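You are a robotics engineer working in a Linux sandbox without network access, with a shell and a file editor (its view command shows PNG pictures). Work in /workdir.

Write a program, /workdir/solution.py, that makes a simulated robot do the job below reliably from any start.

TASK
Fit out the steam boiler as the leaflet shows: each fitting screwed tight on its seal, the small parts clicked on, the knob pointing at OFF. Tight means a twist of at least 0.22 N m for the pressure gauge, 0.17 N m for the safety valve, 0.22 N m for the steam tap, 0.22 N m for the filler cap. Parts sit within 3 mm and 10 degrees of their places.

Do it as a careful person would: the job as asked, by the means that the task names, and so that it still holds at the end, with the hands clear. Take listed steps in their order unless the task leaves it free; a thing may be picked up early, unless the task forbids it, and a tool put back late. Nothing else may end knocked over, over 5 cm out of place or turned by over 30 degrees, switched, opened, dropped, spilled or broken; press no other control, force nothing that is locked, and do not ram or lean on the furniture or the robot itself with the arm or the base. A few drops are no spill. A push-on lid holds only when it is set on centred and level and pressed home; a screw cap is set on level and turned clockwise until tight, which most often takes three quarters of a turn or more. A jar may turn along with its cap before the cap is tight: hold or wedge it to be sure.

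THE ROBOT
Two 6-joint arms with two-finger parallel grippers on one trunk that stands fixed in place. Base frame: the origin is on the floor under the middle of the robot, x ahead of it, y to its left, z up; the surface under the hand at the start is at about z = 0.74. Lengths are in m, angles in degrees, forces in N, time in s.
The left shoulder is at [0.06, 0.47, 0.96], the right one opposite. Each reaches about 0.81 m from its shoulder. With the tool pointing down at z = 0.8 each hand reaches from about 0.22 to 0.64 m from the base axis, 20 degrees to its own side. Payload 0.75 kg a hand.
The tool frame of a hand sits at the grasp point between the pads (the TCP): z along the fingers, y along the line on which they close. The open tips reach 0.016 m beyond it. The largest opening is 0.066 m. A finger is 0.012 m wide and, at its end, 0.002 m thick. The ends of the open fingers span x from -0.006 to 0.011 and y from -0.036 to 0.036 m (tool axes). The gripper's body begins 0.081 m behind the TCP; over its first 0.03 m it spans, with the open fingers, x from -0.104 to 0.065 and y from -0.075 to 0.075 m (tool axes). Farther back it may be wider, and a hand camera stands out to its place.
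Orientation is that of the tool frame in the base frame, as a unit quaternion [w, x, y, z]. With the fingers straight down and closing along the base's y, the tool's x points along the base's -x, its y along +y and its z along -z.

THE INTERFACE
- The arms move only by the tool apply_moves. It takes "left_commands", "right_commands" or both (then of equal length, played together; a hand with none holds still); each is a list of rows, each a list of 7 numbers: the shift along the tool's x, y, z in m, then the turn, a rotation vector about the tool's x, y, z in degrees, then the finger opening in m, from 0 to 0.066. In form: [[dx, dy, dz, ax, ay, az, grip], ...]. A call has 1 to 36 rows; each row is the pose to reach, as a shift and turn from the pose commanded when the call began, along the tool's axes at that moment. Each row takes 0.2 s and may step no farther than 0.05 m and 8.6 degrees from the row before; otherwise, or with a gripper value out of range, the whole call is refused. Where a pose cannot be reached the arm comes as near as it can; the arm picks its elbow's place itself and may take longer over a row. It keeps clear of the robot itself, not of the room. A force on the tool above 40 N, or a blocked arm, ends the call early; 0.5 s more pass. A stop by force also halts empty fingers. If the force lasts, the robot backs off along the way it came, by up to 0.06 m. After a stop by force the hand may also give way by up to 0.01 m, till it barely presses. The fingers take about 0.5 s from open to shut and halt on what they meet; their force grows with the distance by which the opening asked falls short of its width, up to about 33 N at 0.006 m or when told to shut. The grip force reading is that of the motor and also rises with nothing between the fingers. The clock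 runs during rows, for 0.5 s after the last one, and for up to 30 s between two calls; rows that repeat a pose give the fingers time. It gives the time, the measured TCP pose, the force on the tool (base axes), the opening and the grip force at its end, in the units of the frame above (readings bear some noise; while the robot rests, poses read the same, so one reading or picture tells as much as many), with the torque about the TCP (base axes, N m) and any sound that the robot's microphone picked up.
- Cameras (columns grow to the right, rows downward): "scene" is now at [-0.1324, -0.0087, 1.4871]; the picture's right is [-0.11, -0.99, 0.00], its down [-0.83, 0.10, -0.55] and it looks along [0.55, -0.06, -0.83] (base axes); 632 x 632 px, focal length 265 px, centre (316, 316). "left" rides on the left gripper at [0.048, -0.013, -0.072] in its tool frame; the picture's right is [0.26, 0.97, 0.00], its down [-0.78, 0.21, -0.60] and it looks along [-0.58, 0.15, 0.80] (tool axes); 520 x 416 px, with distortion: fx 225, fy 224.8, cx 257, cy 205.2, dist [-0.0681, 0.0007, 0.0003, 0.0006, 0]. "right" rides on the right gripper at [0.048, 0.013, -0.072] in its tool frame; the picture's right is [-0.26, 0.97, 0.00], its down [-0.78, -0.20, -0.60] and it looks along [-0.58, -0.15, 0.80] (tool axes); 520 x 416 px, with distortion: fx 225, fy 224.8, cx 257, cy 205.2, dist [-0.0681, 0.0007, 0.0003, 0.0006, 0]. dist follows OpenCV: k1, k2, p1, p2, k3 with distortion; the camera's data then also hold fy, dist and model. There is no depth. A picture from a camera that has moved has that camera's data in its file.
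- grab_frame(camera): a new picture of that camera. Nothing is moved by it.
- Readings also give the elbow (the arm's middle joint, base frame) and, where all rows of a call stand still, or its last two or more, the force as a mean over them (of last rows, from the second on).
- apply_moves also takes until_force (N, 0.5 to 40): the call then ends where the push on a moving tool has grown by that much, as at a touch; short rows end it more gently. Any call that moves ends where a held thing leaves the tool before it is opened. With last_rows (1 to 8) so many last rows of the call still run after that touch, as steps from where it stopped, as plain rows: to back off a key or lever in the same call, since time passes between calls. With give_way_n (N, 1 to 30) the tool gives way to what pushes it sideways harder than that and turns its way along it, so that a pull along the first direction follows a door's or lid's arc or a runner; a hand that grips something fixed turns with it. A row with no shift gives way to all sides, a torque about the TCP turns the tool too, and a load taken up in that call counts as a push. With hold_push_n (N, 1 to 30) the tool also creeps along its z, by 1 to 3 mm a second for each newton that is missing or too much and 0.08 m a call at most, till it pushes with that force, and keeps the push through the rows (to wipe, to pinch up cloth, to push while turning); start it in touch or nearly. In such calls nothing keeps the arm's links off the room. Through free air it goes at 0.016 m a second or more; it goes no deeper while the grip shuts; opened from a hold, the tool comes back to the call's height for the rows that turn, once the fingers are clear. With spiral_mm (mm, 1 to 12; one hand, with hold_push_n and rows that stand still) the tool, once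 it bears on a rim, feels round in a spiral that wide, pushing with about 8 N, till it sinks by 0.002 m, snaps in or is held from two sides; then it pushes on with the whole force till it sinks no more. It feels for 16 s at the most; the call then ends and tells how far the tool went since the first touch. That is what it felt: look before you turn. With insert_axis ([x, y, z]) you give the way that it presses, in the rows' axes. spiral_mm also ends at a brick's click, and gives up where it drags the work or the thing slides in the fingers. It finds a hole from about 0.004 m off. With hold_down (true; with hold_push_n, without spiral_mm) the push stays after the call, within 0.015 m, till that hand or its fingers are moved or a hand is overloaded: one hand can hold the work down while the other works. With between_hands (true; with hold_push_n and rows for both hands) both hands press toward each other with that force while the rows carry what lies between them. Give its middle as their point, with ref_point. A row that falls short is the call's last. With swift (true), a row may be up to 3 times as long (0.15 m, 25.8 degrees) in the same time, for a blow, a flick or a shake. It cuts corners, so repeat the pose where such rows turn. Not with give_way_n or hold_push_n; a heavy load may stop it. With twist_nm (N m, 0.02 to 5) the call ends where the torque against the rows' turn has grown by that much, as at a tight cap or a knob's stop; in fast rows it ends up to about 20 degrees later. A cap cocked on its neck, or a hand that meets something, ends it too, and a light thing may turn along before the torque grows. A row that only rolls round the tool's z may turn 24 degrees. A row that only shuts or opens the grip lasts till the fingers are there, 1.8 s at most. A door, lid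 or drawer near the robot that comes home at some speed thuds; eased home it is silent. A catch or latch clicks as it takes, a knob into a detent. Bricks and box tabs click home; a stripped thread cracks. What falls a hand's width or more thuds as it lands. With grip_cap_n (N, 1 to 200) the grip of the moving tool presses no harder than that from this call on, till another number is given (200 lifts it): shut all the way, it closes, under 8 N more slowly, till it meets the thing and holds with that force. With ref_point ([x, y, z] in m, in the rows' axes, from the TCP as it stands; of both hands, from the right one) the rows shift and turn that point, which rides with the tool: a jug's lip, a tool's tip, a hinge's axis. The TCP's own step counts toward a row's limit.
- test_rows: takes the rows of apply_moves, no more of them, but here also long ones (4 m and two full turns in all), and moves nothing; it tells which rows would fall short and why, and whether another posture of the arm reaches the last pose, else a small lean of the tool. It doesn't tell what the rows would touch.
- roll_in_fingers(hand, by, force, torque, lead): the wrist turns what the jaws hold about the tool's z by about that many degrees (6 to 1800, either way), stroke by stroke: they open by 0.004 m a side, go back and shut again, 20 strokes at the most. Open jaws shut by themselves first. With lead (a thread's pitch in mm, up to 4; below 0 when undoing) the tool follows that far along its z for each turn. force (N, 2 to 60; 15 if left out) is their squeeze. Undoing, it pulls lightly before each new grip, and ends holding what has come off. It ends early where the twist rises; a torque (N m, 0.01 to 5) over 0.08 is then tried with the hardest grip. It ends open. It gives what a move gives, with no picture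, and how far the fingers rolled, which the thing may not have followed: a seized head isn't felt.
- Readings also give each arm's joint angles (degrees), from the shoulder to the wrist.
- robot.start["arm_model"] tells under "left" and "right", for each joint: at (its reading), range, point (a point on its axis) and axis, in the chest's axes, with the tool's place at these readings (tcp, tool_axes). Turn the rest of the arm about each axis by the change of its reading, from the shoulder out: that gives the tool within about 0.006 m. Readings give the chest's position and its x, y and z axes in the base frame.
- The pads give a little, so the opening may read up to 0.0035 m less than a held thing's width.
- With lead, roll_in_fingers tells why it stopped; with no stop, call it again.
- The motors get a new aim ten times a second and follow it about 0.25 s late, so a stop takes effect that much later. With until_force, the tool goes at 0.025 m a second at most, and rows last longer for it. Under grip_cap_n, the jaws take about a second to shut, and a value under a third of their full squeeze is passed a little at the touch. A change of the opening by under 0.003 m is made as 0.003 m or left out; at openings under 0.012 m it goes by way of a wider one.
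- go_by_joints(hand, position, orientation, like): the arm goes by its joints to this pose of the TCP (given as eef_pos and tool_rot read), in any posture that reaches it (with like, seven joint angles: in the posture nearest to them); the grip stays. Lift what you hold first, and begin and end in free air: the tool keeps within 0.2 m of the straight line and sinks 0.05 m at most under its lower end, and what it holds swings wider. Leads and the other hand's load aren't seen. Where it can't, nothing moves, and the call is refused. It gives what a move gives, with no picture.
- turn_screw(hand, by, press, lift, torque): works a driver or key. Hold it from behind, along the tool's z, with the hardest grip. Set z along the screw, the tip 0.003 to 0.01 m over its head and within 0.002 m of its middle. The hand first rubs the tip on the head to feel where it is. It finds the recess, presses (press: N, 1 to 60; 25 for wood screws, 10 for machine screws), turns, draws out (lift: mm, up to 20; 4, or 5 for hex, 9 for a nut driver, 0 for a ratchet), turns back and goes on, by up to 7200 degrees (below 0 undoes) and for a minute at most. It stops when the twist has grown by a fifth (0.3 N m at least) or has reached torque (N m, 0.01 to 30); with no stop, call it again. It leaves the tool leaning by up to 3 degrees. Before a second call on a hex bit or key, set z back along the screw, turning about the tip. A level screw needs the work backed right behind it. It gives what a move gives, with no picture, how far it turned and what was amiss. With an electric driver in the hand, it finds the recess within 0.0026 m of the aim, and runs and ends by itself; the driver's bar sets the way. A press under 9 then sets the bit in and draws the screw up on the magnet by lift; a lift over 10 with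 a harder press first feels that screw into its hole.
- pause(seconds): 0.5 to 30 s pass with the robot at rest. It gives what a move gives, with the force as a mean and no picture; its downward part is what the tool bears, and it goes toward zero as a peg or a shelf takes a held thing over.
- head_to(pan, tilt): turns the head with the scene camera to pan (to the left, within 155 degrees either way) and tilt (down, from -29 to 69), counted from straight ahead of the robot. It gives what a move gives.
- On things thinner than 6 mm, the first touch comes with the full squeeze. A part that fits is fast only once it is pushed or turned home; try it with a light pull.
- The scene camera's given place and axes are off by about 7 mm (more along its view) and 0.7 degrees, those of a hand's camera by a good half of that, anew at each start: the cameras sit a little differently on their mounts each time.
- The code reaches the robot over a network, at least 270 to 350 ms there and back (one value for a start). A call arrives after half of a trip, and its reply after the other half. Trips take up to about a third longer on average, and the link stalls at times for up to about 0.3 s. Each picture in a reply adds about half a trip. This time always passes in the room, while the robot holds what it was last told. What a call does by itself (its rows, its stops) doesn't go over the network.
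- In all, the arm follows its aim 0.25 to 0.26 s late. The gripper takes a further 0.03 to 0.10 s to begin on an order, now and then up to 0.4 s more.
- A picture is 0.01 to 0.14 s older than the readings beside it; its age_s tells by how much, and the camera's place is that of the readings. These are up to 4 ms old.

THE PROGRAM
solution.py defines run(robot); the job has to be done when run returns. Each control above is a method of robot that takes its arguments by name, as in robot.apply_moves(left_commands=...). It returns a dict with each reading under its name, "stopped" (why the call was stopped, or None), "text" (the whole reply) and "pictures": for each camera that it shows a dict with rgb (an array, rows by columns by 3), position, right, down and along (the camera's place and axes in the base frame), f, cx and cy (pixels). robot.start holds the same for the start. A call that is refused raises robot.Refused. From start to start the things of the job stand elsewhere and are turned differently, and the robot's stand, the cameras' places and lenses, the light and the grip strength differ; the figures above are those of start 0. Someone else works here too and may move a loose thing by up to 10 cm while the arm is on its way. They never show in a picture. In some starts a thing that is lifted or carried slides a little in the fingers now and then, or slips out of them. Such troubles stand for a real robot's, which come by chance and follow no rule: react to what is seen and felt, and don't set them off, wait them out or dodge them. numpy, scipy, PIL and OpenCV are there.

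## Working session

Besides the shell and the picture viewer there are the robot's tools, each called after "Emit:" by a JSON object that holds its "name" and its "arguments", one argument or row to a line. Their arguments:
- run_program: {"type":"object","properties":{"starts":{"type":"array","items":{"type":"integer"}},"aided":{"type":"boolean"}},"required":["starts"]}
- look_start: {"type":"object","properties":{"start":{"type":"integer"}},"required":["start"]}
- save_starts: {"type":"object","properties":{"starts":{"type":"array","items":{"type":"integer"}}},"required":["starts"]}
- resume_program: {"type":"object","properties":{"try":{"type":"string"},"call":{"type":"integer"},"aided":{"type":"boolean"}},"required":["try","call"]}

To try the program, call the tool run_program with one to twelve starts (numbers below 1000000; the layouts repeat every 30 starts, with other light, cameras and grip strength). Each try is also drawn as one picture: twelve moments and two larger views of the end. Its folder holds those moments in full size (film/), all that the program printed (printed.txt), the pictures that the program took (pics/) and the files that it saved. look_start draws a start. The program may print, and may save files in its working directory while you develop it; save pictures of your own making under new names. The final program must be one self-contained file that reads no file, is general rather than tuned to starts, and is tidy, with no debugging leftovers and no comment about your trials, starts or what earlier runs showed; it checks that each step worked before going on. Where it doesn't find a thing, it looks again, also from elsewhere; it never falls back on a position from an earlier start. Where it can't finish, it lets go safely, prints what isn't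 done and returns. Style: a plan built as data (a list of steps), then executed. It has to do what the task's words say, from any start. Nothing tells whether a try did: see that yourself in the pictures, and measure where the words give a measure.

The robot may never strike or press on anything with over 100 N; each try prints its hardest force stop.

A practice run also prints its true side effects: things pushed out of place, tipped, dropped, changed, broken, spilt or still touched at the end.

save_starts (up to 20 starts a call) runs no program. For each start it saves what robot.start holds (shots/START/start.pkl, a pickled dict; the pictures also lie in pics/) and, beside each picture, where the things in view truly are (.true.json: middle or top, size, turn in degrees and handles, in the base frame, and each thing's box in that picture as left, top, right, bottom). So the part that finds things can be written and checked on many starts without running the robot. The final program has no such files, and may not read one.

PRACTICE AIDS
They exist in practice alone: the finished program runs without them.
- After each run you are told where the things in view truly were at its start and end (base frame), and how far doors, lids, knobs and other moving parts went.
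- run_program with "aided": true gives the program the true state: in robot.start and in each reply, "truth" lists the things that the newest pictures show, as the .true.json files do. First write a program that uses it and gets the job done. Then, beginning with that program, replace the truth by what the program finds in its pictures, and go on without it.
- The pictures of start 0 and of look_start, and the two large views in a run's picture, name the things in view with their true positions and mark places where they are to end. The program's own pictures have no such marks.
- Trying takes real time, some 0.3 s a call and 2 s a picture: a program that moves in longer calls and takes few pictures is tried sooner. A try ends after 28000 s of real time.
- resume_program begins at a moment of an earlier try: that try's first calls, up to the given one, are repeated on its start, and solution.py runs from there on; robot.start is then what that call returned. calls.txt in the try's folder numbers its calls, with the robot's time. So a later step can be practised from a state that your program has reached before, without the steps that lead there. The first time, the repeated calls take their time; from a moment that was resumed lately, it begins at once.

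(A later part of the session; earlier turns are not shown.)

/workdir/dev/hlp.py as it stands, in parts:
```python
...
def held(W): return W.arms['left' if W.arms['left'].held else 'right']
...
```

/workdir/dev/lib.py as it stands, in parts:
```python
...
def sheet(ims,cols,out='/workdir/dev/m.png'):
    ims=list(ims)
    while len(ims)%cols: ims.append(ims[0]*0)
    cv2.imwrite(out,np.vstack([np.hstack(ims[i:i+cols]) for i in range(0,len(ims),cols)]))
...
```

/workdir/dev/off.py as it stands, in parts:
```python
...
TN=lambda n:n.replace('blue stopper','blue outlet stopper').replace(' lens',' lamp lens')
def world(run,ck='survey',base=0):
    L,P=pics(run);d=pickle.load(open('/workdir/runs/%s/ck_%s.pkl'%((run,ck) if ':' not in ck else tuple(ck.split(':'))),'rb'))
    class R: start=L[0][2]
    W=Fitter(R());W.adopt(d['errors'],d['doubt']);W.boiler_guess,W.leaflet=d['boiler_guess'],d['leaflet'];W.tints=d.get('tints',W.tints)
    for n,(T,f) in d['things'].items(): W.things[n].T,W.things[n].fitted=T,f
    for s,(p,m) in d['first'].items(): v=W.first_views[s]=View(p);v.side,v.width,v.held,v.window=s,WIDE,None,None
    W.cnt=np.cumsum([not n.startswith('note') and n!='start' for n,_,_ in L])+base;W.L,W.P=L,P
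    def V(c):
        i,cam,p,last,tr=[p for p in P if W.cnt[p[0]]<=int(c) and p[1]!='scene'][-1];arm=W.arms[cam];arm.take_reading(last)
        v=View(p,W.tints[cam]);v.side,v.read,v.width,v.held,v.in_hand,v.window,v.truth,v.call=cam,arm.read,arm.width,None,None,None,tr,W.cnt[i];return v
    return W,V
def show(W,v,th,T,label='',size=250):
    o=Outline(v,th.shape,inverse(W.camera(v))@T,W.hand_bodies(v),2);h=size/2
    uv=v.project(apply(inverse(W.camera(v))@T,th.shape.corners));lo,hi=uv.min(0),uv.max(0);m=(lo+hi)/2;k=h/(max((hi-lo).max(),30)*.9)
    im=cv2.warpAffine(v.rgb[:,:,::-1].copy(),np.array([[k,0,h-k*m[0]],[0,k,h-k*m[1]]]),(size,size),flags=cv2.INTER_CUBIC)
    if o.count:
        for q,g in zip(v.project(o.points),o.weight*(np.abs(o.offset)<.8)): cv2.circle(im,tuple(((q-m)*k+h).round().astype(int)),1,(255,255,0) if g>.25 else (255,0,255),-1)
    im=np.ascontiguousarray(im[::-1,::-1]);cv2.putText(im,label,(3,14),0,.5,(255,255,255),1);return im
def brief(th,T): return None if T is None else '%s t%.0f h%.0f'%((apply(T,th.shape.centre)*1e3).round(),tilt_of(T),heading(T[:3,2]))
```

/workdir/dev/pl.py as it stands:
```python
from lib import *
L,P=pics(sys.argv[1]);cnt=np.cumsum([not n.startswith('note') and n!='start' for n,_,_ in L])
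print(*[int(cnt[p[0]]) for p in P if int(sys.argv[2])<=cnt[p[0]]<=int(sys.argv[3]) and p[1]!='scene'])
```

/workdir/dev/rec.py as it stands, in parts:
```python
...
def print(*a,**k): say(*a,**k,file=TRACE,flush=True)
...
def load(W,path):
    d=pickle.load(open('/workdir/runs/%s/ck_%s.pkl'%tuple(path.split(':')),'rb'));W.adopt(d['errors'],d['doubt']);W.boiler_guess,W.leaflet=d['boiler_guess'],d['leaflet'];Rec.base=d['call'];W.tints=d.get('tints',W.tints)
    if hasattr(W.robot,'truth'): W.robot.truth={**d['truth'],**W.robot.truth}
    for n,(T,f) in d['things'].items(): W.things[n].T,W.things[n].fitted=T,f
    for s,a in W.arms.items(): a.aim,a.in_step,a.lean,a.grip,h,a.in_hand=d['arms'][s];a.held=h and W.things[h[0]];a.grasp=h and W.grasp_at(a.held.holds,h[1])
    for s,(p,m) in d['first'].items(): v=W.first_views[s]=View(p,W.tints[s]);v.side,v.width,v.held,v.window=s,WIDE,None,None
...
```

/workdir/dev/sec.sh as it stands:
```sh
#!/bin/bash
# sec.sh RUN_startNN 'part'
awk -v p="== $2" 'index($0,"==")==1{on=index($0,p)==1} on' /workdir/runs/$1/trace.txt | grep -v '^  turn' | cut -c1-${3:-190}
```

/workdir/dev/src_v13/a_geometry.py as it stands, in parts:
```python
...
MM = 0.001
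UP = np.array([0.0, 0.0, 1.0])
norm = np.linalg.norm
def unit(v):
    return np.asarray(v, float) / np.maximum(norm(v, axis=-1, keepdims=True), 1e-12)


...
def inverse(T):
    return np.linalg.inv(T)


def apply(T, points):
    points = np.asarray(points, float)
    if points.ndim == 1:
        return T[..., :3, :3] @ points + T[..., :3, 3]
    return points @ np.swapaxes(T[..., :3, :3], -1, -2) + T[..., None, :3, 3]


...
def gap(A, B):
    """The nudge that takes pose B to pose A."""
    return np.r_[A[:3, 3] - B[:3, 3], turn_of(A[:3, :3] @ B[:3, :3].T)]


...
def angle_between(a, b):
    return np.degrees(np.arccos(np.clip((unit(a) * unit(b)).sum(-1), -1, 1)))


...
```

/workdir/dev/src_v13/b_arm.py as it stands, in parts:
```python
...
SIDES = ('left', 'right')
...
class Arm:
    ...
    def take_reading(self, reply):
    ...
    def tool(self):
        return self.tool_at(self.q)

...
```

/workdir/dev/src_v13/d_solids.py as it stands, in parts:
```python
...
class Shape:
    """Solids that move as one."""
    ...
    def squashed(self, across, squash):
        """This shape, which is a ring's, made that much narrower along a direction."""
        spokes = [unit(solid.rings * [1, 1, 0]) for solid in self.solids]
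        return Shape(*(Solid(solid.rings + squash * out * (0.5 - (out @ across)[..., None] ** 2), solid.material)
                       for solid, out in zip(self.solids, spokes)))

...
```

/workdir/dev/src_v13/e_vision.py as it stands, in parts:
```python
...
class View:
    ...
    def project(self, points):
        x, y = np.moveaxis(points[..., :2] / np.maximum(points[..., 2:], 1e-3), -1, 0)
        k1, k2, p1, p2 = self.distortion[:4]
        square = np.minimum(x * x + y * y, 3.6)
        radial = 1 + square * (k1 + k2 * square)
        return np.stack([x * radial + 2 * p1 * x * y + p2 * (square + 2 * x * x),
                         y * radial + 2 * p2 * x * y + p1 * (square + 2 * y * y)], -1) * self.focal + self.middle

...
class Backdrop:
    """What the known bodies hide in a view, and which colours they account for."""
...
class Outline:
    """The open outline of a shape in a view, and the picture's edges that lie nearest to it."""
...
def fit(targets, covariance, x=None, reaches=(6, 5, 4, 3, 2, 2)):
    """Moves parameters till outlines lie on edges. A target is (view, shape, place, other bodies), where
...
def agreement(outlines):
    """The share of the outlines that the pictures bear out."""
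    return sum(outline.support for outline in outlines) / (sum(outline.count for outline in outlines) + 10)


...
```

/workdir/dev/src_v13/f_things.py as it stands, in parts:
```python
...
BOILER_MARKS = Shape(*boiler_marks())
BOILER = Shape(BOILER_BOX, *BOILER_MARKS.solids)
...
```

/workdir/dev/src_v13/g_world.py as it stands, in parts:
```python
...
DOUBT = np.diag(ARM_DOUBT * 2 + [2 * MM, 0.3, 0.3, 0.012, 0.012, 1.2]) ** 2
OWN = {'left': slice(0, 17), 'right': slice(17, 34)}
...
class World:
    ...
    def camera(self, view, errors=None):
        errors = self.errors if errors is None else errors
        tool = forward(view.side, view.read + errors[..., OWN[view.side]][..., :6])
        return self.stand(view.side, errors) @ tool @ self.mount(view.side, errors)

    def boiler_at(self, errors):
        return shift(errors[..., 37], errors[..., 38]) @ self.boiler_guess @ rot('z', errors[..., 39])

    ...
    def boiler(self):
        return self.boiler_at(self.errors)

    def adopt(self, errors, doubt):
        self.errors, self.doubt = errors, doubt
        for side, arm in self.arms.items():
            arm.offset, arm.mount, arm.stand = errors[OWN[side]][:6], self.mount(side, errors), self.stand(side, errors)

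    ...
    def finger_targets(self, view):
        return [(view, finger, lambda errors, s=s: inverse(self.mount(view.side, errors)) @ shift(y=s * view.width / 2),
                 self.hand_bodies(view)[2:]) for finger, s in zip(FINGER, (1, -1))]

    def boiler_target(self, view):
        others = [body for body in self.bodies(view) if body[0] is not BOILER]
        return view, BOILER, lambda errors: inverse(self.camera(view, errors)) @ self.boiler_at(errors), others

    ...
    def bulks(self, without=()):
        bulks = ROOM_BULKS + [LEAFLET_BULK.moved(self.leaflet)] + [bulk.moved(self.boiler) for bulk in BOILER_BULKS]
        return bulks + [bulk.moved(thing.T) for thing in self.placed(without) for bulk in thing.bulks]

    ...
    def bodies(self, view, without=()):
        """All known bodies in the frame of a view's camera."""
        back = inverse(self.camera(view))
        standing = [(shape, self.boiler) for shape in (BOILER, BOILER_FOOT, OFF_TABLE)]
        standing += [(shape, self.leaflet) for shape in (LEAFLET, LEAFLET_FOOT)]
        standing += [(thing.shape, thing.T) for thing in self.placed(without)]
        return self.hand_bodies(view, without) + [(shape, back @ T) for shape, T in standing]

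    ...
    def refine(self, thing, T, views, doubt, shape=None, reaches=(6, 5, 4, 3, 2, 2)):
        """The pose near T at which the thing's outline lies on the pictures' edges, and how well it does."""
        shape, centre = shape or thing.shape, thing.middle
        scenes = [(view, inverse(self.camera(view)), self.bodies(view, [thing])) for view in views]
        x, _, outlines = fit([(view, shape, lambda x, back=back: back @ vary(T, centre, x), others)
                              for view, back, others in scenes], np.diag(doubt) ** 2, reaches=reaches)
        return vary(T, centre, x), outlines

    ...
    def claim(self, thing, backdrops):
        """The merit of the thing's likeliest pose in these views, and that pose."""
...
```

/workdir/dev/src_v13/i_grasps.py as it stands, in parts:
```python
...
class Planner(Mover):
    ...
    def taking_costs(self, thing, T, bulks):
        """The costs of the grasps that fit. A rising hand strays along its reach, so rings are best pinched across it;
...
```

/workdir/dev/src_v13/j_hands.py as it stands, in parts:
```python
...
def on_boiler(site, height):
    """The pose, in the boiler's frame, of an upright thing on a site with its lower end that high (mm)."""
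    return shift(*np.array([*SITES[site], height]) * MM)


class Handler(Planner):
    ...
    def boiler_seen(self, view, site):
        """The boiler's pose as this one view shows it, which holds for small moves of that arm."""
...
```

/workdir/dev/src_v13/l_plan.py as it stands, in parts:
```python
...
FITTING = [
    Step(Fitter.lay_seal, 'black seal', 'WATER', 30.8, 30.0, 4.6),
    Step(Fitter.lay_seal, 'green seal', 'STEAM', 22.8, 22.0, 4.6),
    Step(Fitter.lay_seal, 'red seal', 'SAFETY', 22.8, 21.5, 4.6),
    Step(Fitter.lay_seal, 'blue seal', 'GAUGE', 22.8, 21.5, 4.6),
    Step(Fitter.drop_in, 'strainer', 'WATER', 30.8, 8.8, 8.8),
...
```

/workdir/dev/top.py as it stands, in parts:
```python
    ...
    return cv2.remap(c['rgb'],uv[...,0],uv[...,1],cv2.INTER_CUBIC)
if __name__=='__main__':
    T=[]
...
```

```bash
cd /workdir/dev && cat > bs.py <<'E'
"""R=run bs.py SITE START:CALL ... -> boiler_seen replayed and drawn"""
from off import *
ims=[];cache={}
for a in sys.argv[2:]:
    run,c=a.split(':')[:2];run=run if '_' in run else os.environ['R']+'_start'+run
    if run not in cache: cache={run:world(run,os.environ.get('CK','survey'))}
    W,V=cache[run];v=V(c);fs=[g for j,(n,g,o) in enumerate(W.L) if n=='note:fit' and W.cnt[j]==v.call and g['kind']=='judged']
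    if fs:
        f=max(fs,key=lambda g:g['merit']);W.adopt(f['errors'],W.doubt);arm=W.arms[v.side];v.held=arm.held=W.things[f['name']];v.in_hand=inverse(arm.tool)@f['T']
    B=W.boiler_seen(v,sys.argv[1]);o=Outline(v,BOILER,inverse(W.camera(v))@B,W.boiler_target(v)[3],2);S=on_boiler(sys.argv[1],22)
    print(a,'c%d'%v.call,(gap(B@S,W.boiler@S)*[1e3,1e3,1e3,1,1,1]).round(1),'agree %.2f n%d'%(agreement([o]),o.count))
    im=v.rgb[:,:,::-1].copy()
    for q,g in zip(v.project(o.points),o.weight*(np.abs(o.offset)<.8)): cv2.circle(im,tuple(q.round().astype(int)),1,(255,255,0) if g>.25 else (255,0,255),-1)
    ims.append(np.ascontiguousarray(im[::-1,::-1]))
    for a in W.arms.values(): a.held=None
sheet(ims,min(3,len(ims)),'/tmp/m.png')
E
R=091 python3 bs.py SAFETY 135:1366 135:1383 135:1601
```

```text
135:1366 c1366 [-2.7 -0.4 -0.6  0.  -0.  -0. ] agree 0.17 n65
135:1383 c1383 [-0.3  1.5  0.2  0.1  0.  -0. ] agree 0.11 n62
135:1601 c1601 [-0.6 -0.4 -0.3 -0.1 -0.1 -0.1] agree 0.57 n152
```

View /tmp/m.png

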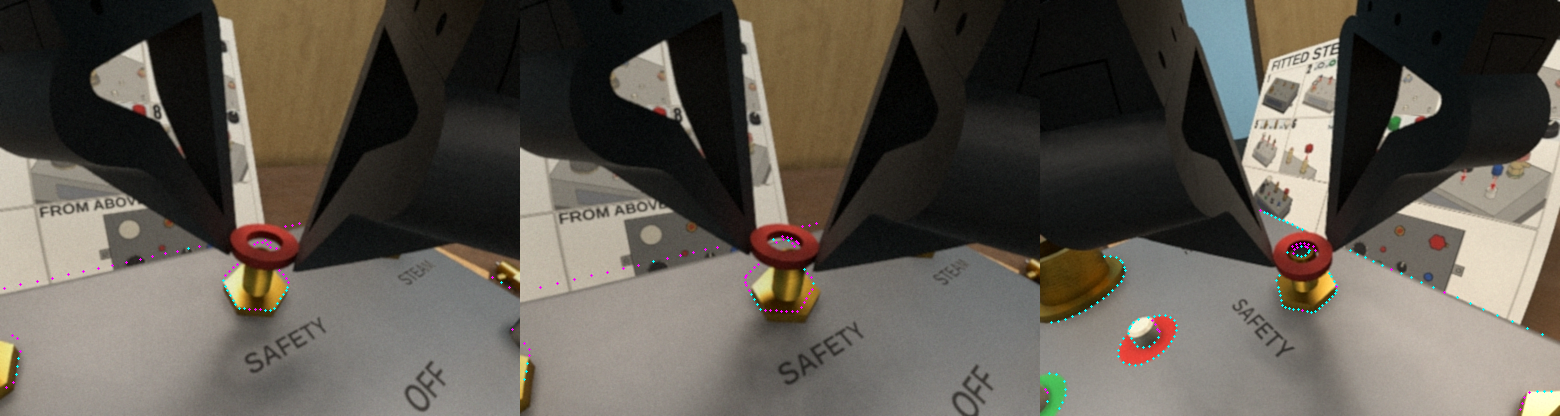

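```bash
cd /workdir/dev && cat > bs2.py <<'E'
"""bs2.py RUN... : for each last look before a sink, seen offset of held part from the site against the truth"""
from off import *
np.set_printoptions(precision=1,suppress=True,linewidth=200)
def cases(run):
    W,V=world(run);seen=[]
    for i,(n,g,o) in enumerate(W.L):
        if n=='note:sight':
            nxt=[W.cnt[j] for j in range(i+1,len(W.L)) if W.L[j][0]=='note:sight']
            if nxt and nxt[0]-W.cnt[i]<25: continue
            v=V(W.cnt[i]);f=[f for m,f,_ in W.L[:i] if m=='note:fit'][-1];W.adopt(f['errors'],W.doubt);arm=W.arms[v.side]
            step=[s for s in FITTING if s.part==g['name']][0]
            for s in FITTING[:FITTING.index(step)]:
                if os.path.exists('/workdir/runs/%s/ck_%s.pkl'%(run,s.part.replace(' ','_'))): W.things[s.part].T=pickle.load(open('/workdir/runs/%s/ck_%s.pkl'%(run,s.part.replace(' ','_')),'rb'))['things'][s.part][0]
            v.held=arm.held=W.things[g['name']];v.in_hand=arm.in_hand=g['in_hand']
            t=v.truth.get(TN(g['name']))
            b=W.boiler[:2,3];b=np.array([min((.439,.489),key=lambda x:abs(x-b[0])),min((-.045,.055),key=lambda x:abs(x-b[1])),.84])
            if t: yield W,v,arm,step,np.array(t['centre'])-b
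            arm.held=None
def report(W,v,arm,step,true):
    B=W.boiler_seen(v,step.site);o=Outline(v,BOILER,inverse(W.camera(v))@B,W.boiler_target(v)[3],2);S=on_boiler(step.site,22)
    return (apply(inverse(B)@arm.tool@arm.in_hand,arm.held.shape.centre)-true)*1e3,gap(B@S,W.boiler@S)*[1e3,1e3,1e3,1,1,1],agreement([o]),o.count
if __name__=='__main__':
    for run in sys.argv[1:]:
        for c in cases(run):
            e,d,a,n=report(*c)
            if os.environ.get('A') or norm(e[:2])>1.8 and 'tap' not in c[3].part or a<.3: print(run[:3]+'/'+run[9:],c[1].call,c[3].part,'err',e,'moved',d,'agree %.2f n%d'%(a,n))
E
python3 bs2.py $(cd ../runs; ls -d 091_*)
```

```text
091/123 1439 red lens err [ 2.1 -1.8 -2.3] moved [-0.1  0.6 -0.5  0.3 -0.2  0.2] agree 0.60 n105
091/126 1269 blue stopper err [ 1.  -0.6 -1.4] moved [-0.  -0.3 -0.9  0.1  0.3  0.2] agree 0.25 n159
091/128 1068 red handwheel err [ 2.5 -0.3 -0. ] moved [-0.6 -0.3 -0.7  0.  -0.8 -0.1] agree 0.40 n232
091/128 1120 green lens err [ 1.1 -2.2 -2.9] moved [-0.8  1.   0.1  0.2  0.2 -0.2] agree 0.61 n153
091/129 654 filler cap err [ 1.8 -1.1  2.3] moved [-0.  -1.2 -0.4 -0.  -0.4  0. ] agree 0.61 n161
091/129 1244 red handwheel err [ 1.7 -0.6  1.3] moved [-0.1  1.7  0.1  0.2 -0.2 -0.2] agree 0.44 n237
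091/135 1366 red seal err [ 0.7 -0.4 -4.5] moved [-2.7 -0.4 -0.6  0.  -0.  -0. ] agree 0.17 n65
091/135 1584 red seal err [ 2.4  3.4 -4.1] moved [-0.4 -0.7 -0.1 -0.2 -0.1  0. ] agree 0.63 n168
091/137 1248 steam tap err [ 2.8  0.1 -1.9] moved [ 0.9  0.3  0.9 -0.   0.   0.1] agree 0.22 n34
091/137 1535 red handwheel err [2.2 0.2 1.3] moved [-0.7  1.5 -0.1  0.1 -0.4  0.1] agree 0.53 n192
091/137 1583 green lens err [ 1.6  1.6 -2.9] moved [-0.3 -0.4  0.   0.   0.2  0.1] agree 0.52 n116
091/137 1626 red lens err [ 2.   1.2 -2.2] moved [-0.4 -0.2  0.  -0.1  0.1  0. ] agree 0.63 n148
091/139 937 pressure gauge err [-2.6  0.7 -1.2] moved [ 0.4  0.7 -0.  -0.1 -0.   0.1] agree 0.50 n224
091/139 975 pressure gauge err [-4.7 -0.4 -3.2] moved [ 0.4  1.3  0.5 -0.1 -0.2  0.4] agree 0.58 n203
```

```bash
cd /workdir/dev && cat > bs3.py <<'E'
from bs2 import *
import collections,copy
from multiprocessing import Pool
def one(run):
    out=[]
    for c in cases(run):
        W,v,arm,step,true=c;e,d,a,n=report(*c);ray=unit(apply(arm.tool@arm.in_hand,arm.held.shape.centre)-W.camera(v)[:3,3])
        out.append((step.part,run[:3]+'/'+run[9:],v.call,e@ray,norm(e-(e@ray)*ray),a,norm(e[:2]),e[2]))
    return out
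R=sum(Pool(2).map(one,sys.argv[1:]),[]);pickle.dump(R,open('/tmp/bs3.pkl','wb'))
for s in FITTING:
    r=[x for x in R if x[0]==s.part];al=np.array([x[3] for x in r])
    if r: print('%-15s n%d along %.1f+-%.1f [%.1f %.1f] across %.1f lateral %.1f z %.1f'%(s.part,len(r),al.mean(),al.std(),al.min(),al.max(),np.median([x[4] for x in r]),np.median([x[6] for x in r]),np.median([x[7] for x in r])))
for run in sorted({x[1] for x in R}): print(run,np.array([x[3] for x in R if x[1]==run]))
E
time python3 bs3.py $(cd ../runs; ls -d 09[01]_*)
```

```text
black seal      n16 along 1.1+-4.2 [-11.1 10.3] across 0.5 lateral 0.6 z -0.5
green seal      n15 along 1.6+-3.7 [-3.8 11.3] across 0.6 lateral 0.7 z -0.4
red seal        n17 along -1.6+-10.1 [-31.2 14.2] across 0.5 lateral 0.5 z -0.3
blue seal       n16 along -2.3+-7.3 [-22.5 4.4] across 0.5 lateral 0.5 z -0.5
strainer        n14 along -3.1+-8.5 [-25.7 1.5] across 0.7 lateral 0.8 z -0.7
filler cap      n14 along 1.9+-9.6 [-2.8 36.0] across 1.3 lateral 1.5 z 0.7
safety valve    n15 along 1.5+-3.7 [-6.5 12.2] across 0.7 lateral 0.9 z -0.6
steam tap       n15 along 2.0+-3.7 [-4.3 12.9] across 1.3 lateral 1.9 z -1.5
pressure gauge  n16 along 0.5+-4.3 [-8.8 13.2] across 1.0 lateral 0.7 z -0.1
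red handwheel   n16 along -1.5+-2.4 [-7.9 4.7] across 1.4 lateral 1.7 z 1.1
green lens      n16 along -0.8+-7.4 [-27.9 3.8] across 0.5 lateral 1.0 z -1.5
red lens        n16 along 1.4+-9.0 [-30.9 16.4] across 0.4 lateral 1.6 z -1.7
blue stopper    n16 along -1.7+-8.1 [-29.6 2.6] across 0.5 lateral 0.8 z -1.5
heat knob       n16 along -1.5+-5.8 [-18.4 8.9] across 0.5 lateral 0.6 z 0.3
090/100 [ 1.   1.7  0.1  1.1 -0.6  1.6  2.   0.3  1.6  2.8  1.  -0.1]
090/102 [-11.1  -3.8 -31.2 -19.9  -6.5  -4.3  13.2  -7.9 -27.9  16.4  -8.7 -18.4]
090/103 [ 0.9  0.9 -0.3  0.5  0.8 -0.8 -0.1 -0.8  2.5 -2.1  0.2  3.   1.3 -0.7]
090/108 [  5.5  11.3  14.2 -22.5 -21.8   4.8   4.8  -2.3  -8.8   4.7  -6.6   5.4 -10.5   8.9]
090/118 [  6.   10.3   9.5 -23.7  -3.5 -25.7  36.   12.2  12.9  -4.5  -3.3  -2.7 -30.9 -29.6 -12.1]
090/91 [ 0.3 -0.   1.8  0.3 -0.9 -1.3  2.2  0.7  0.1 -0.  -2.6  1.5  3.1  2.  -0.6]
090/94 [ 0.1  0.3  0.3  4.4  0.6 -2.2  0.1  3.9 -2.   2.2  2.3  1.8  0.9]
090/95 [ 1.1  0.6  2.9  0.8 -0.5 -1.8  1.8  3.9 -0.3 -1.4 -0.3  2.3  2.6  2.2  0. ]
091/123 [ 1.5 -0.4  0.   1.   1.  -1.1  1.2 -0.7 -2.3 -0.2  3.5  2.6 -0.7]
091/126 [ 0.4  0.2  0.4 -0.   1.2 -1.8 -0.3  2.6 -0.2  0.4  1.2  1.7  1.2  0. ]
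091/128 [ 0.8  1.8 -0.1 -0.  -0.3 -1.1  1.6  2.3  1.3 -0.9  3.8  2.3  1.2 -0.2]
091/129 [ 0.6  0.4  0.3  0.5 -0.8 -2.8  0.3  4.1 -0.8 -1.5  1.7  2.1  2.3 -0.3]
091/133 [ 0.7 -0.  -0.5  0.3  1.5 -0.9  0.6  0.3  0.3 -1.4  1.5  2.2  2.2 -0.3]
091/135 [ 3.3  5.8  1.2  1.3  3.7  2.1  1.1 -0.2]
091/137 [ 0.6  0.8  0.1  0.4 -0.1  0.9  0.8  2.8  2.8 -0.2 -0.  -1.7  3.6  3.2  1.5 -0.5]
091/139 [-0.1  0.9  0.2 -0.5  0.2 -0.6  1.3  1.8  1.4  3.3 -1.2  0.7  1.   0.6 -0.4]
real	0m18.029s
user	0m30.798s
sys	0m0.920s
```

```bash
cd /workdir/dev && cat > t1.py <<'E'
from bs2 import *
ims=[]
for c in cases('091_start135'):
    W,v,arm,step,true=c
    if step.part=='red seal':
        th=arm.held;T=arm.tool@arm.in_hand;cam=W.camera(v)
        for sq in (0,.6,1.2,1.8,2.4):
            sh=th.shape.squashed(arm.in_hand[1,:3],sq*MM);F,o=W.refine(th,T,[v],[.004]*3+[5,5,5,1],sh)
            print(v.call,sq,'%.2f'%agreement(o),'dist %.1f'%(norm(F[:3,3]-cam[:3,3])*1e3),(inverse(arm.tool)@F)[:3,3]*1e3)
        ims.append(show(W,v,th,T,size=400))
        B=W.boiler_seen(v,step.site)
        class X: shape=Shape(*BOILER_MARKS.solids[3:6])
        ims.append(show(W,v,X,B,size=400))
sheet(ims,4,'/tmp/m.png')
E
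python3 t1.py
```

```text
1366 0 0.66 dist 93.4 [ 3.9 -1.9 11.5]
1366 0.6 0.62 dist 92.1 [ 4.5 -2.  10.4]
1366 1.2 0.62 dist 91.2 [ 4.9 -2.3  9.6]
1366 1.8 0.62 dist 90.3 [ 5.3 -2.3  8.8]
1366 2.4 0.55 dist 89.0 [ 5.8 -2.4  7.6]
1584 0 0.79 dist 106.0 [ 4.7 -0.8 24.3]
1584 0.6 0.78 dist 104.7 [ 5.2 -0.6 23.1]
1584 1.2 0.78 dist 103.2 [ 5.9 -0.4 21.7]
1584 1.8 0.76 dist 102.2 [ 6.2 -0.3 20.8]
1584 2.4 0.73 dist 100.6 [ 6.9 -0.1 19.4]
```

View /tmp/m.png

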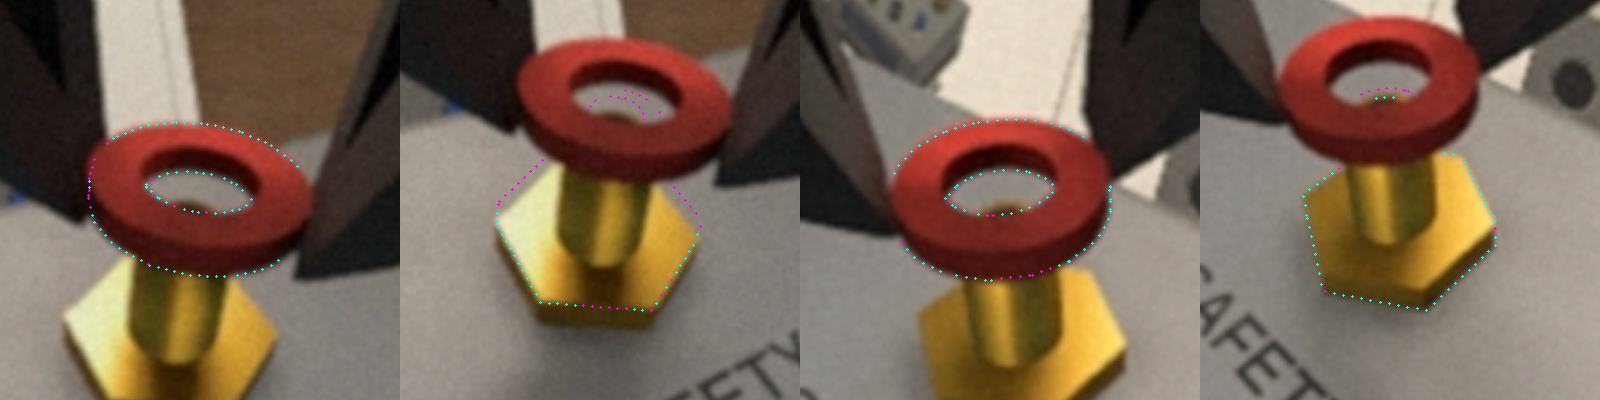

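```bash
cd /workdir/dev && cat > t1.py <<'E'
from bs2 import *
from multiprocessing import Pool
def one(run):
  out=[]
  for c in cases(run):
    W,v,arm,step,true=c
    if step.part in('red seal','blue seal'):
        th=arm.held;T=arm.tool@arm.in_hand;cam=W.camera(v);B=W.boiler_seen(v,step.site);ray=unit(T[:3,3]-cam[:3,3]);r=[]
        for sq in (0,1,2):
            sh=th.shape.squashed(arm.in_hand[1,:3],sq*MM);F,o=W.refine(th,T,[v],[.004]*3+[5,5,5,1],sh)
            e=(apply(inverse(B)@F,th.shape.centre)-true)*1e3;r.append((e@ray,agreement(o)))
        r=np.array(r)
        if norm(e)<8: out.append((2e3*th.radius-v.width*1e3,'%s %s most %.1f g%.0f elev %.0f z %.1f best squash %.1f'%(run[:3]+'/'+run[9:],step.part[:3],2e3*th.radius-v.width*1e3,arm.squeeze,90-angle_between(ray,-UP),arm.in_hand[2,3]*1e3,r[0,0]/(r[0,0]-r[2,0])*2),r[:,1].round(2).tolist()))
  return out
for r in sorted(sum(Pool(2).map(one,sys.argv[1:]),[])): print(*r[1:])
E
python3 t1.py $(cd ../runs; ls -d 083_* 09[01]_*)
```

```text
091/128 red most 0.6 g6 elev 83 z 12.9 best squash 0.0 [0.77, 0.62, 0.47]
083/66 red most 0.7 g9 elev 82 z 12.7 best squash -0.5 [0.75, 0.64, 0.43]
090/94 red most 0.7 g9 elev 84 z 13.5 best squash -0.2 [0.78, 0.63, 0.42]
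091/139 red most 0.7 g13 elev 78 z 11.0 best squash 1.1 [0.78, 0.64, 0.45]
083/65 blu most 0.7 g11 elev 76 z 10.4 best squash 5.7 [0.72, 0.56, 0.41]
083/68 blu most 0.7 g10 elev 82 z 12.7 best squash -0.6 [0.77, 0.58, 0.37]
083/69 red most 0.8 g9 elev 31 z 12.8 best squash 0.8 [0.64, 0.62, 0.58]
091/123 red most 0.8 g9 elev 18 z 10.5 best squash -0.0 [0.56, 0.57, 0.59]
091/139 blu most 0.8 g10 elev 68 z 12.6 best squash -1.2 [0.81, 0.67, 0.57]
090/100 red most 0.9 g10 elev 80 z 12.9 best squash -0.1 [0.76, 0.62, 0.49]
090/91 blu most 0.9 g9 elev 71 z 12.2 best squash 0.2 [0.69, 0.53, 0.46]
091/129 blu most 0.9 g9 elev 77 z 11.3 best squash -5.2 [0.78, 0.61, 0.5]
083/68 red most 1.0 g11 elev 83 z 13.6 best squash -0.3 [0.78, 0.66, 0.43]
091/126 red most 1.0 g9 elev 81 z 12.1 best squash -0.2 [0.81, 0.66, 0.47]
091/123 blu most 1.0 g5 elev 85 z 12.2 best squash -0.5 [0.71, 0.6, 0.38]
083/63 red most 1.1 g5 elev 18 z 9.8 best squash -0.4 [0.65, 0.67, 0.68]
091/135 red most 1.2 g7 elev 37 z 11.7 best squash 1.7 [0.66, 0.64, 0.61]
091/126 blu most 1.2 g4 elev 76 z 13.0 best squash -0.1 [0.8, 0.6, 0.43]
083/73 blu most 1.3 g4 elev 82 z 9.4 best squash 0.2 [0.75, 0.55, 0.38]
083/77 blu most 1.3 g5 elev 82 z 12.9 best squash 0.0 [0.81, 0.65, 0.42]
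091/128 blu most 1.3 g5 elev 82 z 11.3 best squash 0.4 [0.77, 0.64, 0.44]
083/75 red most 1.4 g8 elev 81 z 13.5 best squash -0.4 [0.79, 0.67, 0.45]
083/66 blu most 1.4 g7 elev 77 z 12.1 best squash -0.2 [0.74, 0.57, 0.41]
091/133 blu most 1.4 g5 elev 80 z 9.7 best squash 0.7 [0.77, 0.56, 0.42]
091/137 blu most 1.4 g7 elev 84 z 12.7 best squash -0.3 [0.79, 0.59, 0.37]
083/77 red most 1.5 g4 elev 81 z 12.2 best squash -0.4 [0.81, 0.64, 0.45]
083/75 blu most 1.5 g6 elev 81 z 11.5 best squash -1.2 [0.8, 0.62, 0.39]
090/103 blu most 1.5 g3 elev 83 z 13.1 best squash -0.3 [0.77, 0.57, 0.38]
091/133 red most 1.6 g4 elev 85 z 13.0 best squash 0.2 [0.79, 0.61, 0.44]
091/137 red most 1.6 g7 elev 82 z 12.4 best squash -0.2 [0.76, 0.59, 0.47]
083/63 blu most 1.8 g3 elev 83 z 14.5 best squash -0.2 [0.79, 0.67, 0.43]
090/103 red most 2.0 g1 elev 85 z 13.9 best squash 0.3 [0.75, 0.61, 0.43]
091/137 blu most 2.0 g1 elev 85 z 18.0 best squash -0.0 [0.77, 0.68, 0.43]
091/135 red most 2.1 g1 elev 38 z 22.8 best squash 3.4 [0.79, 0.78, 0.75]
083/73 red most 2.2 g2 elev 82 z 14.3 best squash -0.1 [0.77, 0.63, 0.43]
091/129 red most 2.5 g1 elev 38 z 7.8 best squash 0.2 [0.82, 0.8, 0.78]
090/91 red most 2.6 g30 elev 29 z 13.6 best squash 1.1 [0.66, 0.65, 0.61]
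083/69 blu most 2.6 g29 elev 49 z 15.2 best squash 0.9 [0.65, 0.62, 0.54]
090/95 blu most 2.6 g28 elev 78 z 11.0 best squash 1.8 [0.7, 0.57, 0.46]
083/65 red most 2.7 g1 elev 83 z 15.5 best squash -0.3 [0.8, 0.64, 0.43]
091/135 blu most 2.8 g30 elev 85 z 12.1 best squash -0.6 [0.63, 0.57, 0.4]
090/94 blu most 3.4 g3 elev 68 z 21.0 best squash -5.8 [0.67, 0.79, 0.75]
090/95 red most 4.1 g1 elev 84 z 21.7 best squash -1.4 [0.71, 0.8, 0.62]
```

```bash
cd /workdir/dev && cat > t1.py <<'E'
from bs2 import *
for run in sys.argv[1:]:
  e0=pickle.load(open('/workdir/runs/%s/ck_survey.pkl'%run,'rb'))['errors'];out=[]
  for c in cases(run):
    W,v,arm,step,true=c;S=on_boiler(step.site,22);e1=W.errors
    a=inverse(W.camera(v))@W.boiler@S;b=inverse(W.camera(v,e0))@W.boiler_at(e0)@S;s=inverse(W.camera(v))@W.boiler_seen(v,step.site)@S
    out.append('%.1f/%.1f'%(norm(gap(a,s)[:3])*1e3,norm(gap(b,s)[:3])*1e3))
  print(run,' '.join(out))
E
python3 t1.py $(cd ../runs; ls -d 09[01]_*)
```

```text
090_start100 1.5/1.8 1.8/2.7 1.8/2.2 1.1/1.5 0.7/0.6 1.6/2.0 1.5/1.8 0.9/1.1 1.4/1.7 1.7/2.2 0.8/0.8 1.0/1.0
090_start102 1.0/0.8 1.0/1.0 1.1/1.5 1.0/1.5 1.1/1.1 0.2/0.2 1.4/1.4 1.1/1.1 1.6/1.8 1.0/1.0 0.9/0.9 0.5/0.5
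090_start103 1.1/1.0 1.2/1.2 0.8/0.8 0.6/0.7 1.0/1.0 0.8/0.8 1.0/1.0 1.6/1.6 2.4/2.4 1.1/1.1 0.6/0.6 0.8/0.8 1.4/1.4 1.8/1.8
090_start108 0.7/0.5 1.0/1.0 1.1/1.2 1.5/1.2 0.9/0.8 1.0/1.2 0.6/0.4 0.3/0.2 0.4/0.1 0.8/0.7 0.6/0.5 1.0/0.9 0.4/0.6 0.7/0.8
090_start118 0.4/0.4 0.7/0.5 0.5/0.7 1.3/1.0 0.2/0.6 1.0/0.8 0.5/1.0 1.0/1.4 1.1/1.6 0.6/0.6 1.0/1.1 0.5/0.7 1.3/1.1 0.5/0.5 0.9/0.8
090_start91 0.4/0.4 1.0/1.0 0.3/0.3 0.7/0.7 0.6/0.6 0.3/0.3 3.7/3.7 1.2/1.4 1.0/0.8 0.8/0.8 1.4/1.2 0.5/0.5 0.6/0.6 0.6/0.9 0.4/0.3
090_start94 0.7/0.9 0.8/0.6 0.9/1.5 0.9/0.8 0.7/1.2 0.9/1.4 0.3/1.2 2.5/2.4 0.7/0.8 1.1/1.2 1.3/1.1 0.5/0.5 1.2/1.3
090_start95 1.0/1.0 1.2/1.2 0.8/0.8 0.8/0.8 0.7/0.7 0.9/0.9 0.6/0.5 1.1/1.1 0.6/0.4 0.9/0.9 1.9/1.9 0.5/0.5 0.9/0.9 0.4/0.4 0.6/0.6
091_start123 0.5/0.5 0.9/1.0 1.3/1.2 0.5/0.6 0.3/0.3 0.6/1.0 0.7/1.0 0.8/0.8 1.0/1.2 1.0/1.0 0.8/0.8 1.4/1.3 0.9/1.2
091_start126 1.0/1.0 0.5/0.5 0.4/0.4 0.5/0.4 1.3/1.4 1.2/1.2 1.4/1.4 0.6/0.6 0.9/1.0 0.8/0.7 1.0/1.1 0.9/0.9 1.0/1.0 1.0/1.0
091_start128 0.9/1.0 1.3/1.3 0.5/0.5 0.3/0.3 0.8/0.9 1.3/1.3 1.8/1.8 0.6/0.6 2.0/2.1 0.9/0.9 1.3/1.3 1.9/1.9 1.5/1.5 1.5/1.5
091_start129 1.2/1.1 0.6/0.6 0.9/1.0 1.3/1.2 1.1/1.0 1.3/1.1 1.2/1.1 1.4/1.4 1.0/0.8 1.7/1.8 0.9/0.7 1.0/1.0 1.1/1.1 0.9/1.0
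091_start133 1.0/1.0 1.2/1.2 1.0/1.0 1.6/1.6 1.1/1.1 0.6/0.6 0.4/0.4 0.3/0.3 0.8/0.8 1.0/1.0 0.9/0.9 0.8/0.8 0.9/0.9 0.9/0.9
091_start135 2.8/2.8 0.9/1.5 1.4/1.6 2.9/3.1 2.5/2.8 0.7/1.2 0.4/0.4 0.5/0.9
091_start137 0.8/0.7 1.2/1.2 1.0/1.0 0.3/0.2 0.5/0.4 0.7/0.8 0.4/0.4 1.7/1.8 1.3/1.3 1.6/1.7 0.5/1.0 1.7/1.9 0.5/0.7 0.4/0.6 1.4/1.8 0.5/0.8
091_start139 0.6/0.6 1.7/1.7 1.1/1.1 1.0/1.0 0.9/0.9 0.6/0.6 1.2/1.2 0.9/0.9 0.8/0.8 1.5/1.5 1.1/0.9 0.8/0.8 1.2/1.2 1.4/1.5 0.4/0.4
```

```bash
cd /workdir/dev && cat > t1.py <<'E'
from off import *
np.set_printoptions(precision=1,suppress=True,linewidth=200)
W,V=world(sys.argv[1]);n=pickle.load(open('/workdir/runs/%s/ck_survey.pkl'%sys.argv[1],'rb'))['call']
calls=[W.cnt[p[0]] for p in W.P if p[1]==sys.argv[2] and 0<W.cnt[p[0]]<=n];views=[V(c) for c in calls+[int(a) for a in sys.argv[3:]]]
k=np.array(([1]*6+[1e3]*3+[1]*3+[1e3]*3+[1]*2)*2+[1e3,1,1,1e3,1e3,1]);own=OWN[sys.argv[2]]
def rep():
    print((W.errors*k)[own],(W.errors*k)[34:]);o=[]
    for v in views:
        b=Outline(v,BOILER,inverse(W.camera(v))@W.boiler,W.boiler_target(v)[3],2);f=[Outline(v,s,p(W.errors),ot,2) for _,s,p,ot in W.finger_targets(v)]
        o.append('c%d %.2f n%d f%.2f'%(v.call,agreement([b]),b.count,agreement(f)));v.shows_boiler=b.count>40
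    print(' | '.join(o))
rep();print('sd',(np.sqrt(np.diag(W.doubt))*k)[own])
for i in range(2):
    t=[W.boiler_target(v) for v in views if v.shows_boiler]+[t for v in views for t in W.finger_targets(v)]
    e,d,_=fit(t,DOUBT,W.errors,(10,7,4,3,2,2));W.adopt(e,d)
rep()
E
python3 t1.py 091_start135 left 1366 1386
```

```text
[ 0.6  0.3 -0.1 -0.9 -0.1  5.1 -3.1 -0.1  0.3 -0.3  0.1 -0.6  0.1  0.7 -1.   0.  -0. ] [-0.7 -0.1  0.2  5.9  5.1  0.6]
c1 0.36 n234 f0.40 | c8 0.44 n475 f0.29 | c10 0.51 n434 f0.29 | c13 0.52 n449 f0.40 | c15 0.11 n403 f0.40 | c17 0.13 n465 f0.36 | c19 0.14 n438 f0.22 | c21 0.15 n437 f0.20 | c23 0.41 n117 f0.45 | c25 0.29 n49 f0.31 | c27 0.45 n103 f0.36 | c29 0.00 n0 f0.34 | c31 0.00 n0 f0.46 | c33 0.00 n0 f0.27 | c35 0.43 n64 f0.30 | c1366 0.08 n87 f0.09 | c1386 0.06 n148 f0.13
sd [0.1 0.1 0.1 0.  0.1 0.1 0.1 0.1 0.2 0.1 0.  0.1 1.5 1.1 1.2 0.1 0.1]
[ 0.  -0.3  0.1 -1.  -0.1  4.9 -4.2  2.5  5.1 -0.3 -0.2  0.  -0.   0.  -0.1  0.   0.1] [-0.2 -0.   0.3  1.1 -0.5 -0.1]
c1 0.48 n245 f0.57 | c8 0.52 n473 f0.47 | c10 0.48 n437 f0.51 | c13 0.43 n450 f0.59 | c15 0.52 n391 f0.53 | c17 0.52 n467 f0.45 | c19 0.46 n447 f0.33 | c21 0.52 n437 f0.32 | c23 0.21 n117 f0.63 | c25 0.44 n53 f0.46 | c27 0.49 n102 f0.53 | c29 0.00 n0 f0.47 | c31 0.00 n0 f0.65 | c33 0.00 n0 f0.52 | c35 0.36 n65 f0.47 | c1366 0.32 n103 f0.44 | c1386 0.40 n152 f0.50
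```

```bash
cd /workdir/dev && cat > t1.py <<'E'
from off import *
from multiprocessing import Pool
np.set_printoptions(precision=1,suppress=True,linewidth=200)
def one(run):
    if not os.path.exists('/workdir/runs/%s/ck_survey.pkl'%run): return ''
    W,V=world(run);n=pickle.load(open('/workdir/runs/%s/ck_survey.pkl'%run,'rb'))['call']
    views=[V(W.cnt[p[0]]) for p in W.P if p[1]!='scene' and 0<W.cnt[p[0]]<=min(n,62)]
    def rep():
        o=[]
        for s in SIDES:
            vs=[v for v in views if v.side==s]
            b=[Outline(v,BOILER,inverse(W.camera(v))@W.boiler,W.boiler_target(v)[3],2) for v in vs];f=[Outline(v,s,p(W.errors),ot,2) for v in vs for _,s,p,ot in W.finger_targets(v)]
            o.append('b%.2f min%.2f f%.2f'%(agreement(b),min(agreement([x]) for x in b if x.count>200),agreement(f)))
        return ' '.join(o)
    a=rep();e0=W.errors
    t=[W.boiler_target(v) for v in views]+[t for v in views for t in W.finger_targets(v)]
    e,d,_=fit(t,DOUBT,W.errors,(10,7,4,3,2,2));W.adopt(e,d);dl,dr=(e-e0)[6:9]*1e3,(e-e0)[23:26]*1e3
    return '%s %s -> %s %s %s\n'%(run,a,rep(),dl,dr) if max(norm(dl),norm(dr))>.7 else '.'
print(''.join(Pool(2).map(one,sys.argv[1:])))
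E
time python3 t1.py $(cd ../runs; ls -d 083_* 089_* 09[01]_*)
```

```text
.....083_start73 b0.56 min0.52 f0.65 b0.43 min0.29 f0.42 -> b0.55 min0.52 f0.65 b0.49 min0.35 f0.58 [-0.  0. -0.] [-1.   1.   2.4]
.......................091_start135 b0.31 min0.11 f0.35 b0.51 min0.42 f0.64 -> b0.50 min0.42 f0.52 b0.52 min0.41 f0.64 [-1.   2.6  4.8] [-0.  0.  0.]
..
real	1m1.939s
user	1m40.957s
sys	0m1.623s
```

```bash
cd /workdir/dev && cat > t1.py <<'E'
from off import *
np.set_printoptions(precision=1,suppress=True,linewidth=200)
# jumps of a held thing's true place in the tool frame
for run in sys.argv[1:]:
    W,V=world(run);last={};out=[]
    for i,(n,k,o) in enumerate(W.L):
        if n not in('apply_moves','go_by_joints'): continue
        tr=o.get('truth') or [];tr=tr.get('things',[]) if isinstance(tr,dict) else tr
        for s,arm in W.arms.items():
            arm.take_reading(o);now=None
            if arm.squeeze>12 and arm.width>.002 and tr:
                t=min(tr,key=lambda t:norm(t['centre']-arm.tool[:3,3]));p=apply(inverse(arm.tool),np.array(t['centre']))*1e3
                if norm(p)<45: now=(t['name'],p,t['tilt'],angle_between(arm.tool[:3,2],-UP),arm.tool[:3,3],arm.tool[:3,:3].T@UP)
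            b=last.get(s)
            if now and b and now[0]==b[0] and norm(now[4]-b[4])>.02:
                d=now[1]-b[1];dz=d@now[5]
                if dz<-3.5: out.append('c%d %s dz%.0f %s t%d>%d lean%.0f>%.0f'%(W.cnt[i],now[0],dz,d.round(),b[2],now[2],b[3],now[3]))
            last[s]=now
    if out: print(run,'; '.join(out))
E
python3 t1.py $(cd ../runs; ls -d 083_* 09[01]_*) | cut -c1-420; ./sec.sh 091_start137 'pressure gauge' 150 | head -8
```

```text
083_start65 c91 pressure gauge dz-8 [-13.  -6.   9.] t2>65 lean50>21; c274 black seal dz-4 [5. 1. 3.] t30>0 lean30>16; c371 green seal dz-4 [-14.   6.   1.] t77>54 lean14>36; c1523 blue outlet stopper dz-4 [1. 3. 6.] t91>1 lean55>37
083_start66 c438 strainer dz-6 [-8.  6.  6.] t1>5 lean15>5; c1364 blue outlet stopper dz-7 [4. 6. 8.] t92>1 lean24>68
083_start68 c735 safety valve dz-4 [-0.  5.  5.] t90>0 lean46>46
083_start73 c1076 blue outlet stopper dz-4 [ 5. -0.  0.] t92>2 lean46>46
083_start75 c858 safety valve dz-5 [-6.  9. -4.] t90>19 lean30>57; c1421 blue outlet stopper dz-6 [-6.  9.  2.] t92>3 lean22>66
083_start77 c944 pressure gauge dz-5 [-4. 12.  4.] t103>12 lean59>43; c1233 blue outlet stopper dz-5 [0. 0. 6.] t92>1 lean56>37
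090_start102 c96 safety valve dz-5 [-1. -6.  5.] t134>135 lean33>0; c912 steam tap dz-6 [-2.  4.  7.] t95>0 lean36>60
090_start103 c1164 green lamp lens dz-4 [6. 7. 2.] t0>51 lean30>21
090_start108 c167 pressure gauge dz-8 [ 6. -3.  6.] t3>63 lean47>14; c394 green seal dz-4 [4. 7. 0.] t77>54 lean14>36; c1187 steam tap dz-9 [-7. 10.  5.] t95>17 lean37>42; c1592 blue outlet stopper dz-7 [-4. -4.  7.] t93>1 lean33>60
090_start118 c152 safety valve dz-7 [ 5. -8. -1.] t161>94 lean35>57; c201 safety valve dz-4 [ 5. -5.  2.] t92>169 lean44>36; c239 safety valve dz-4 [-11.  -2.  -1.] t124>105 lean28>31; c244 safety valve dz-5 [ 8. -7.  2.] t105>162 lean26>34; c286 safety valve dz-5 [-9.  9. -0.] t158>110 lean36>26; c1196 steam tap dz-6 [-3.  5.  5.] t96>2 lean52>42
090_start91 c240 black seal dz-7 [26. 10.  3.] t27>24 lean30>13; c241 black seal dz-6 [-20. -12.   0.] t24>2 lean13>16; c343 green seal dz-5 [-4. 11. -2.] t69>54 lean28>36; c367 green seal dz-10 [ 7. 18. -0.] t3>71 lean44>32; c368 green seal dz-6 [-11.  -9.  -3.] t71>2 lean32>47; c850 safety valve dz-4 [ 0. -4.  7.] t91>1 lean31>60; c890 safety valve dz-9 [-4. -7.  9.] t90>1 lean30>61; c1080 steam tap dz-4 [ 5.  1. -
090_start95 c302 black seal dz-4 [-11.  -5.   3.] t24>0 lean26>8
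091_start126 c976 pressure gauge dz-4 [-7. 11.  5.] t1>46 lean14>33; c1258 blue outlet stopper dz-9 [7. 6. 9.] t92>1 lean24>68
091_start128 c684 safety valve dz-4 [2. 5. 3.] t90>1 lean43>47
091_start133 c949 pressure gauge dz-6 [ 3. -4.  5.] t1>1 lean36>37
091_start137 c1660 blue outlet stopper dz-5 [-3. -3.  5.] t92>1 lean26>68
091_start139 c223 green seal dz-6 [  8. -16.   0.] t1>56 lean38>21; c224 green seal dz-5 [-10.   6.  -3.] t56>2 lean21>40; c1048 green lamp lens dz-4 [  8. -17.   4.] t0>10 lean22>18; c1360 blue outlet stopper dz-4 [ 10. -11.  -1.] t91>14 lean40>50
== pressure gauge t2657 c1341
 take pressure gauge c1341 right hold 0 lean 45 [0.587, -0.222, 0.762] y-86.0 t0
  held c1355 w48.0 g33 [0.49] [ 1.1  0.  -0.6  6.2  1.9 -5.8] [0.585, -0.221, 0.8] y-86.0 t0
pressure gauge, try 1: the pressure gauge sits badly in the hand
  set c1373 [ 400. -348.  770.] t63 [0.399, -0.376, 0.76] y-80.0 t63
 take pressure gauge c1380 right hold 0 lean 18 [0.399, -0.376, 0.76] y-80.0 t63
  held c1393 w48.4 g33 [0.68] [ 0.5 -0.   0.   1.7  0.5  1.1] [0.398, -0.377, 0.798] y-79.0 t63
   sight c1404 [-1.  -0.2 11.2 -0.3 -0.1] [0.58] [0.544, 0.055, 0.887] y-135.0 t0
```

```bash
cd /workdir/dev && python3 pl.py 091_start139 1000 1034; cat > t2.py <<'E'
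from off import *
W,V=world('091_start139','steam_tap');th=W.things['pressure gauge'];step=FITTING[8]
th.haunts=[W.boiler@on_boiler(step.site,h) for h in np.linspace(step.seat,step.entry,4)];th.T=None;th.habit=.03
views=[V(c) for c in sys.argv[1:]];m,T=W.claim(th,[Backdrop(v,W.bodies(v)) for v in views]);print(m,brief(th,T));th.T=T
print(W.taking_costs(th,T,W.bulks([th])).min())
sheet([show(W,v,th,T) for v in views],len(views),'/tmp/m.png')
E
python3 t2.py $(python3 pl.py 091_start139 1004 1034 | cut -d' ' -f1-4)
```

```text
1020 1022 1024 1026 1028 1030
0.6978219240363944 [589.   8. 763.] t180 h44
inf
```

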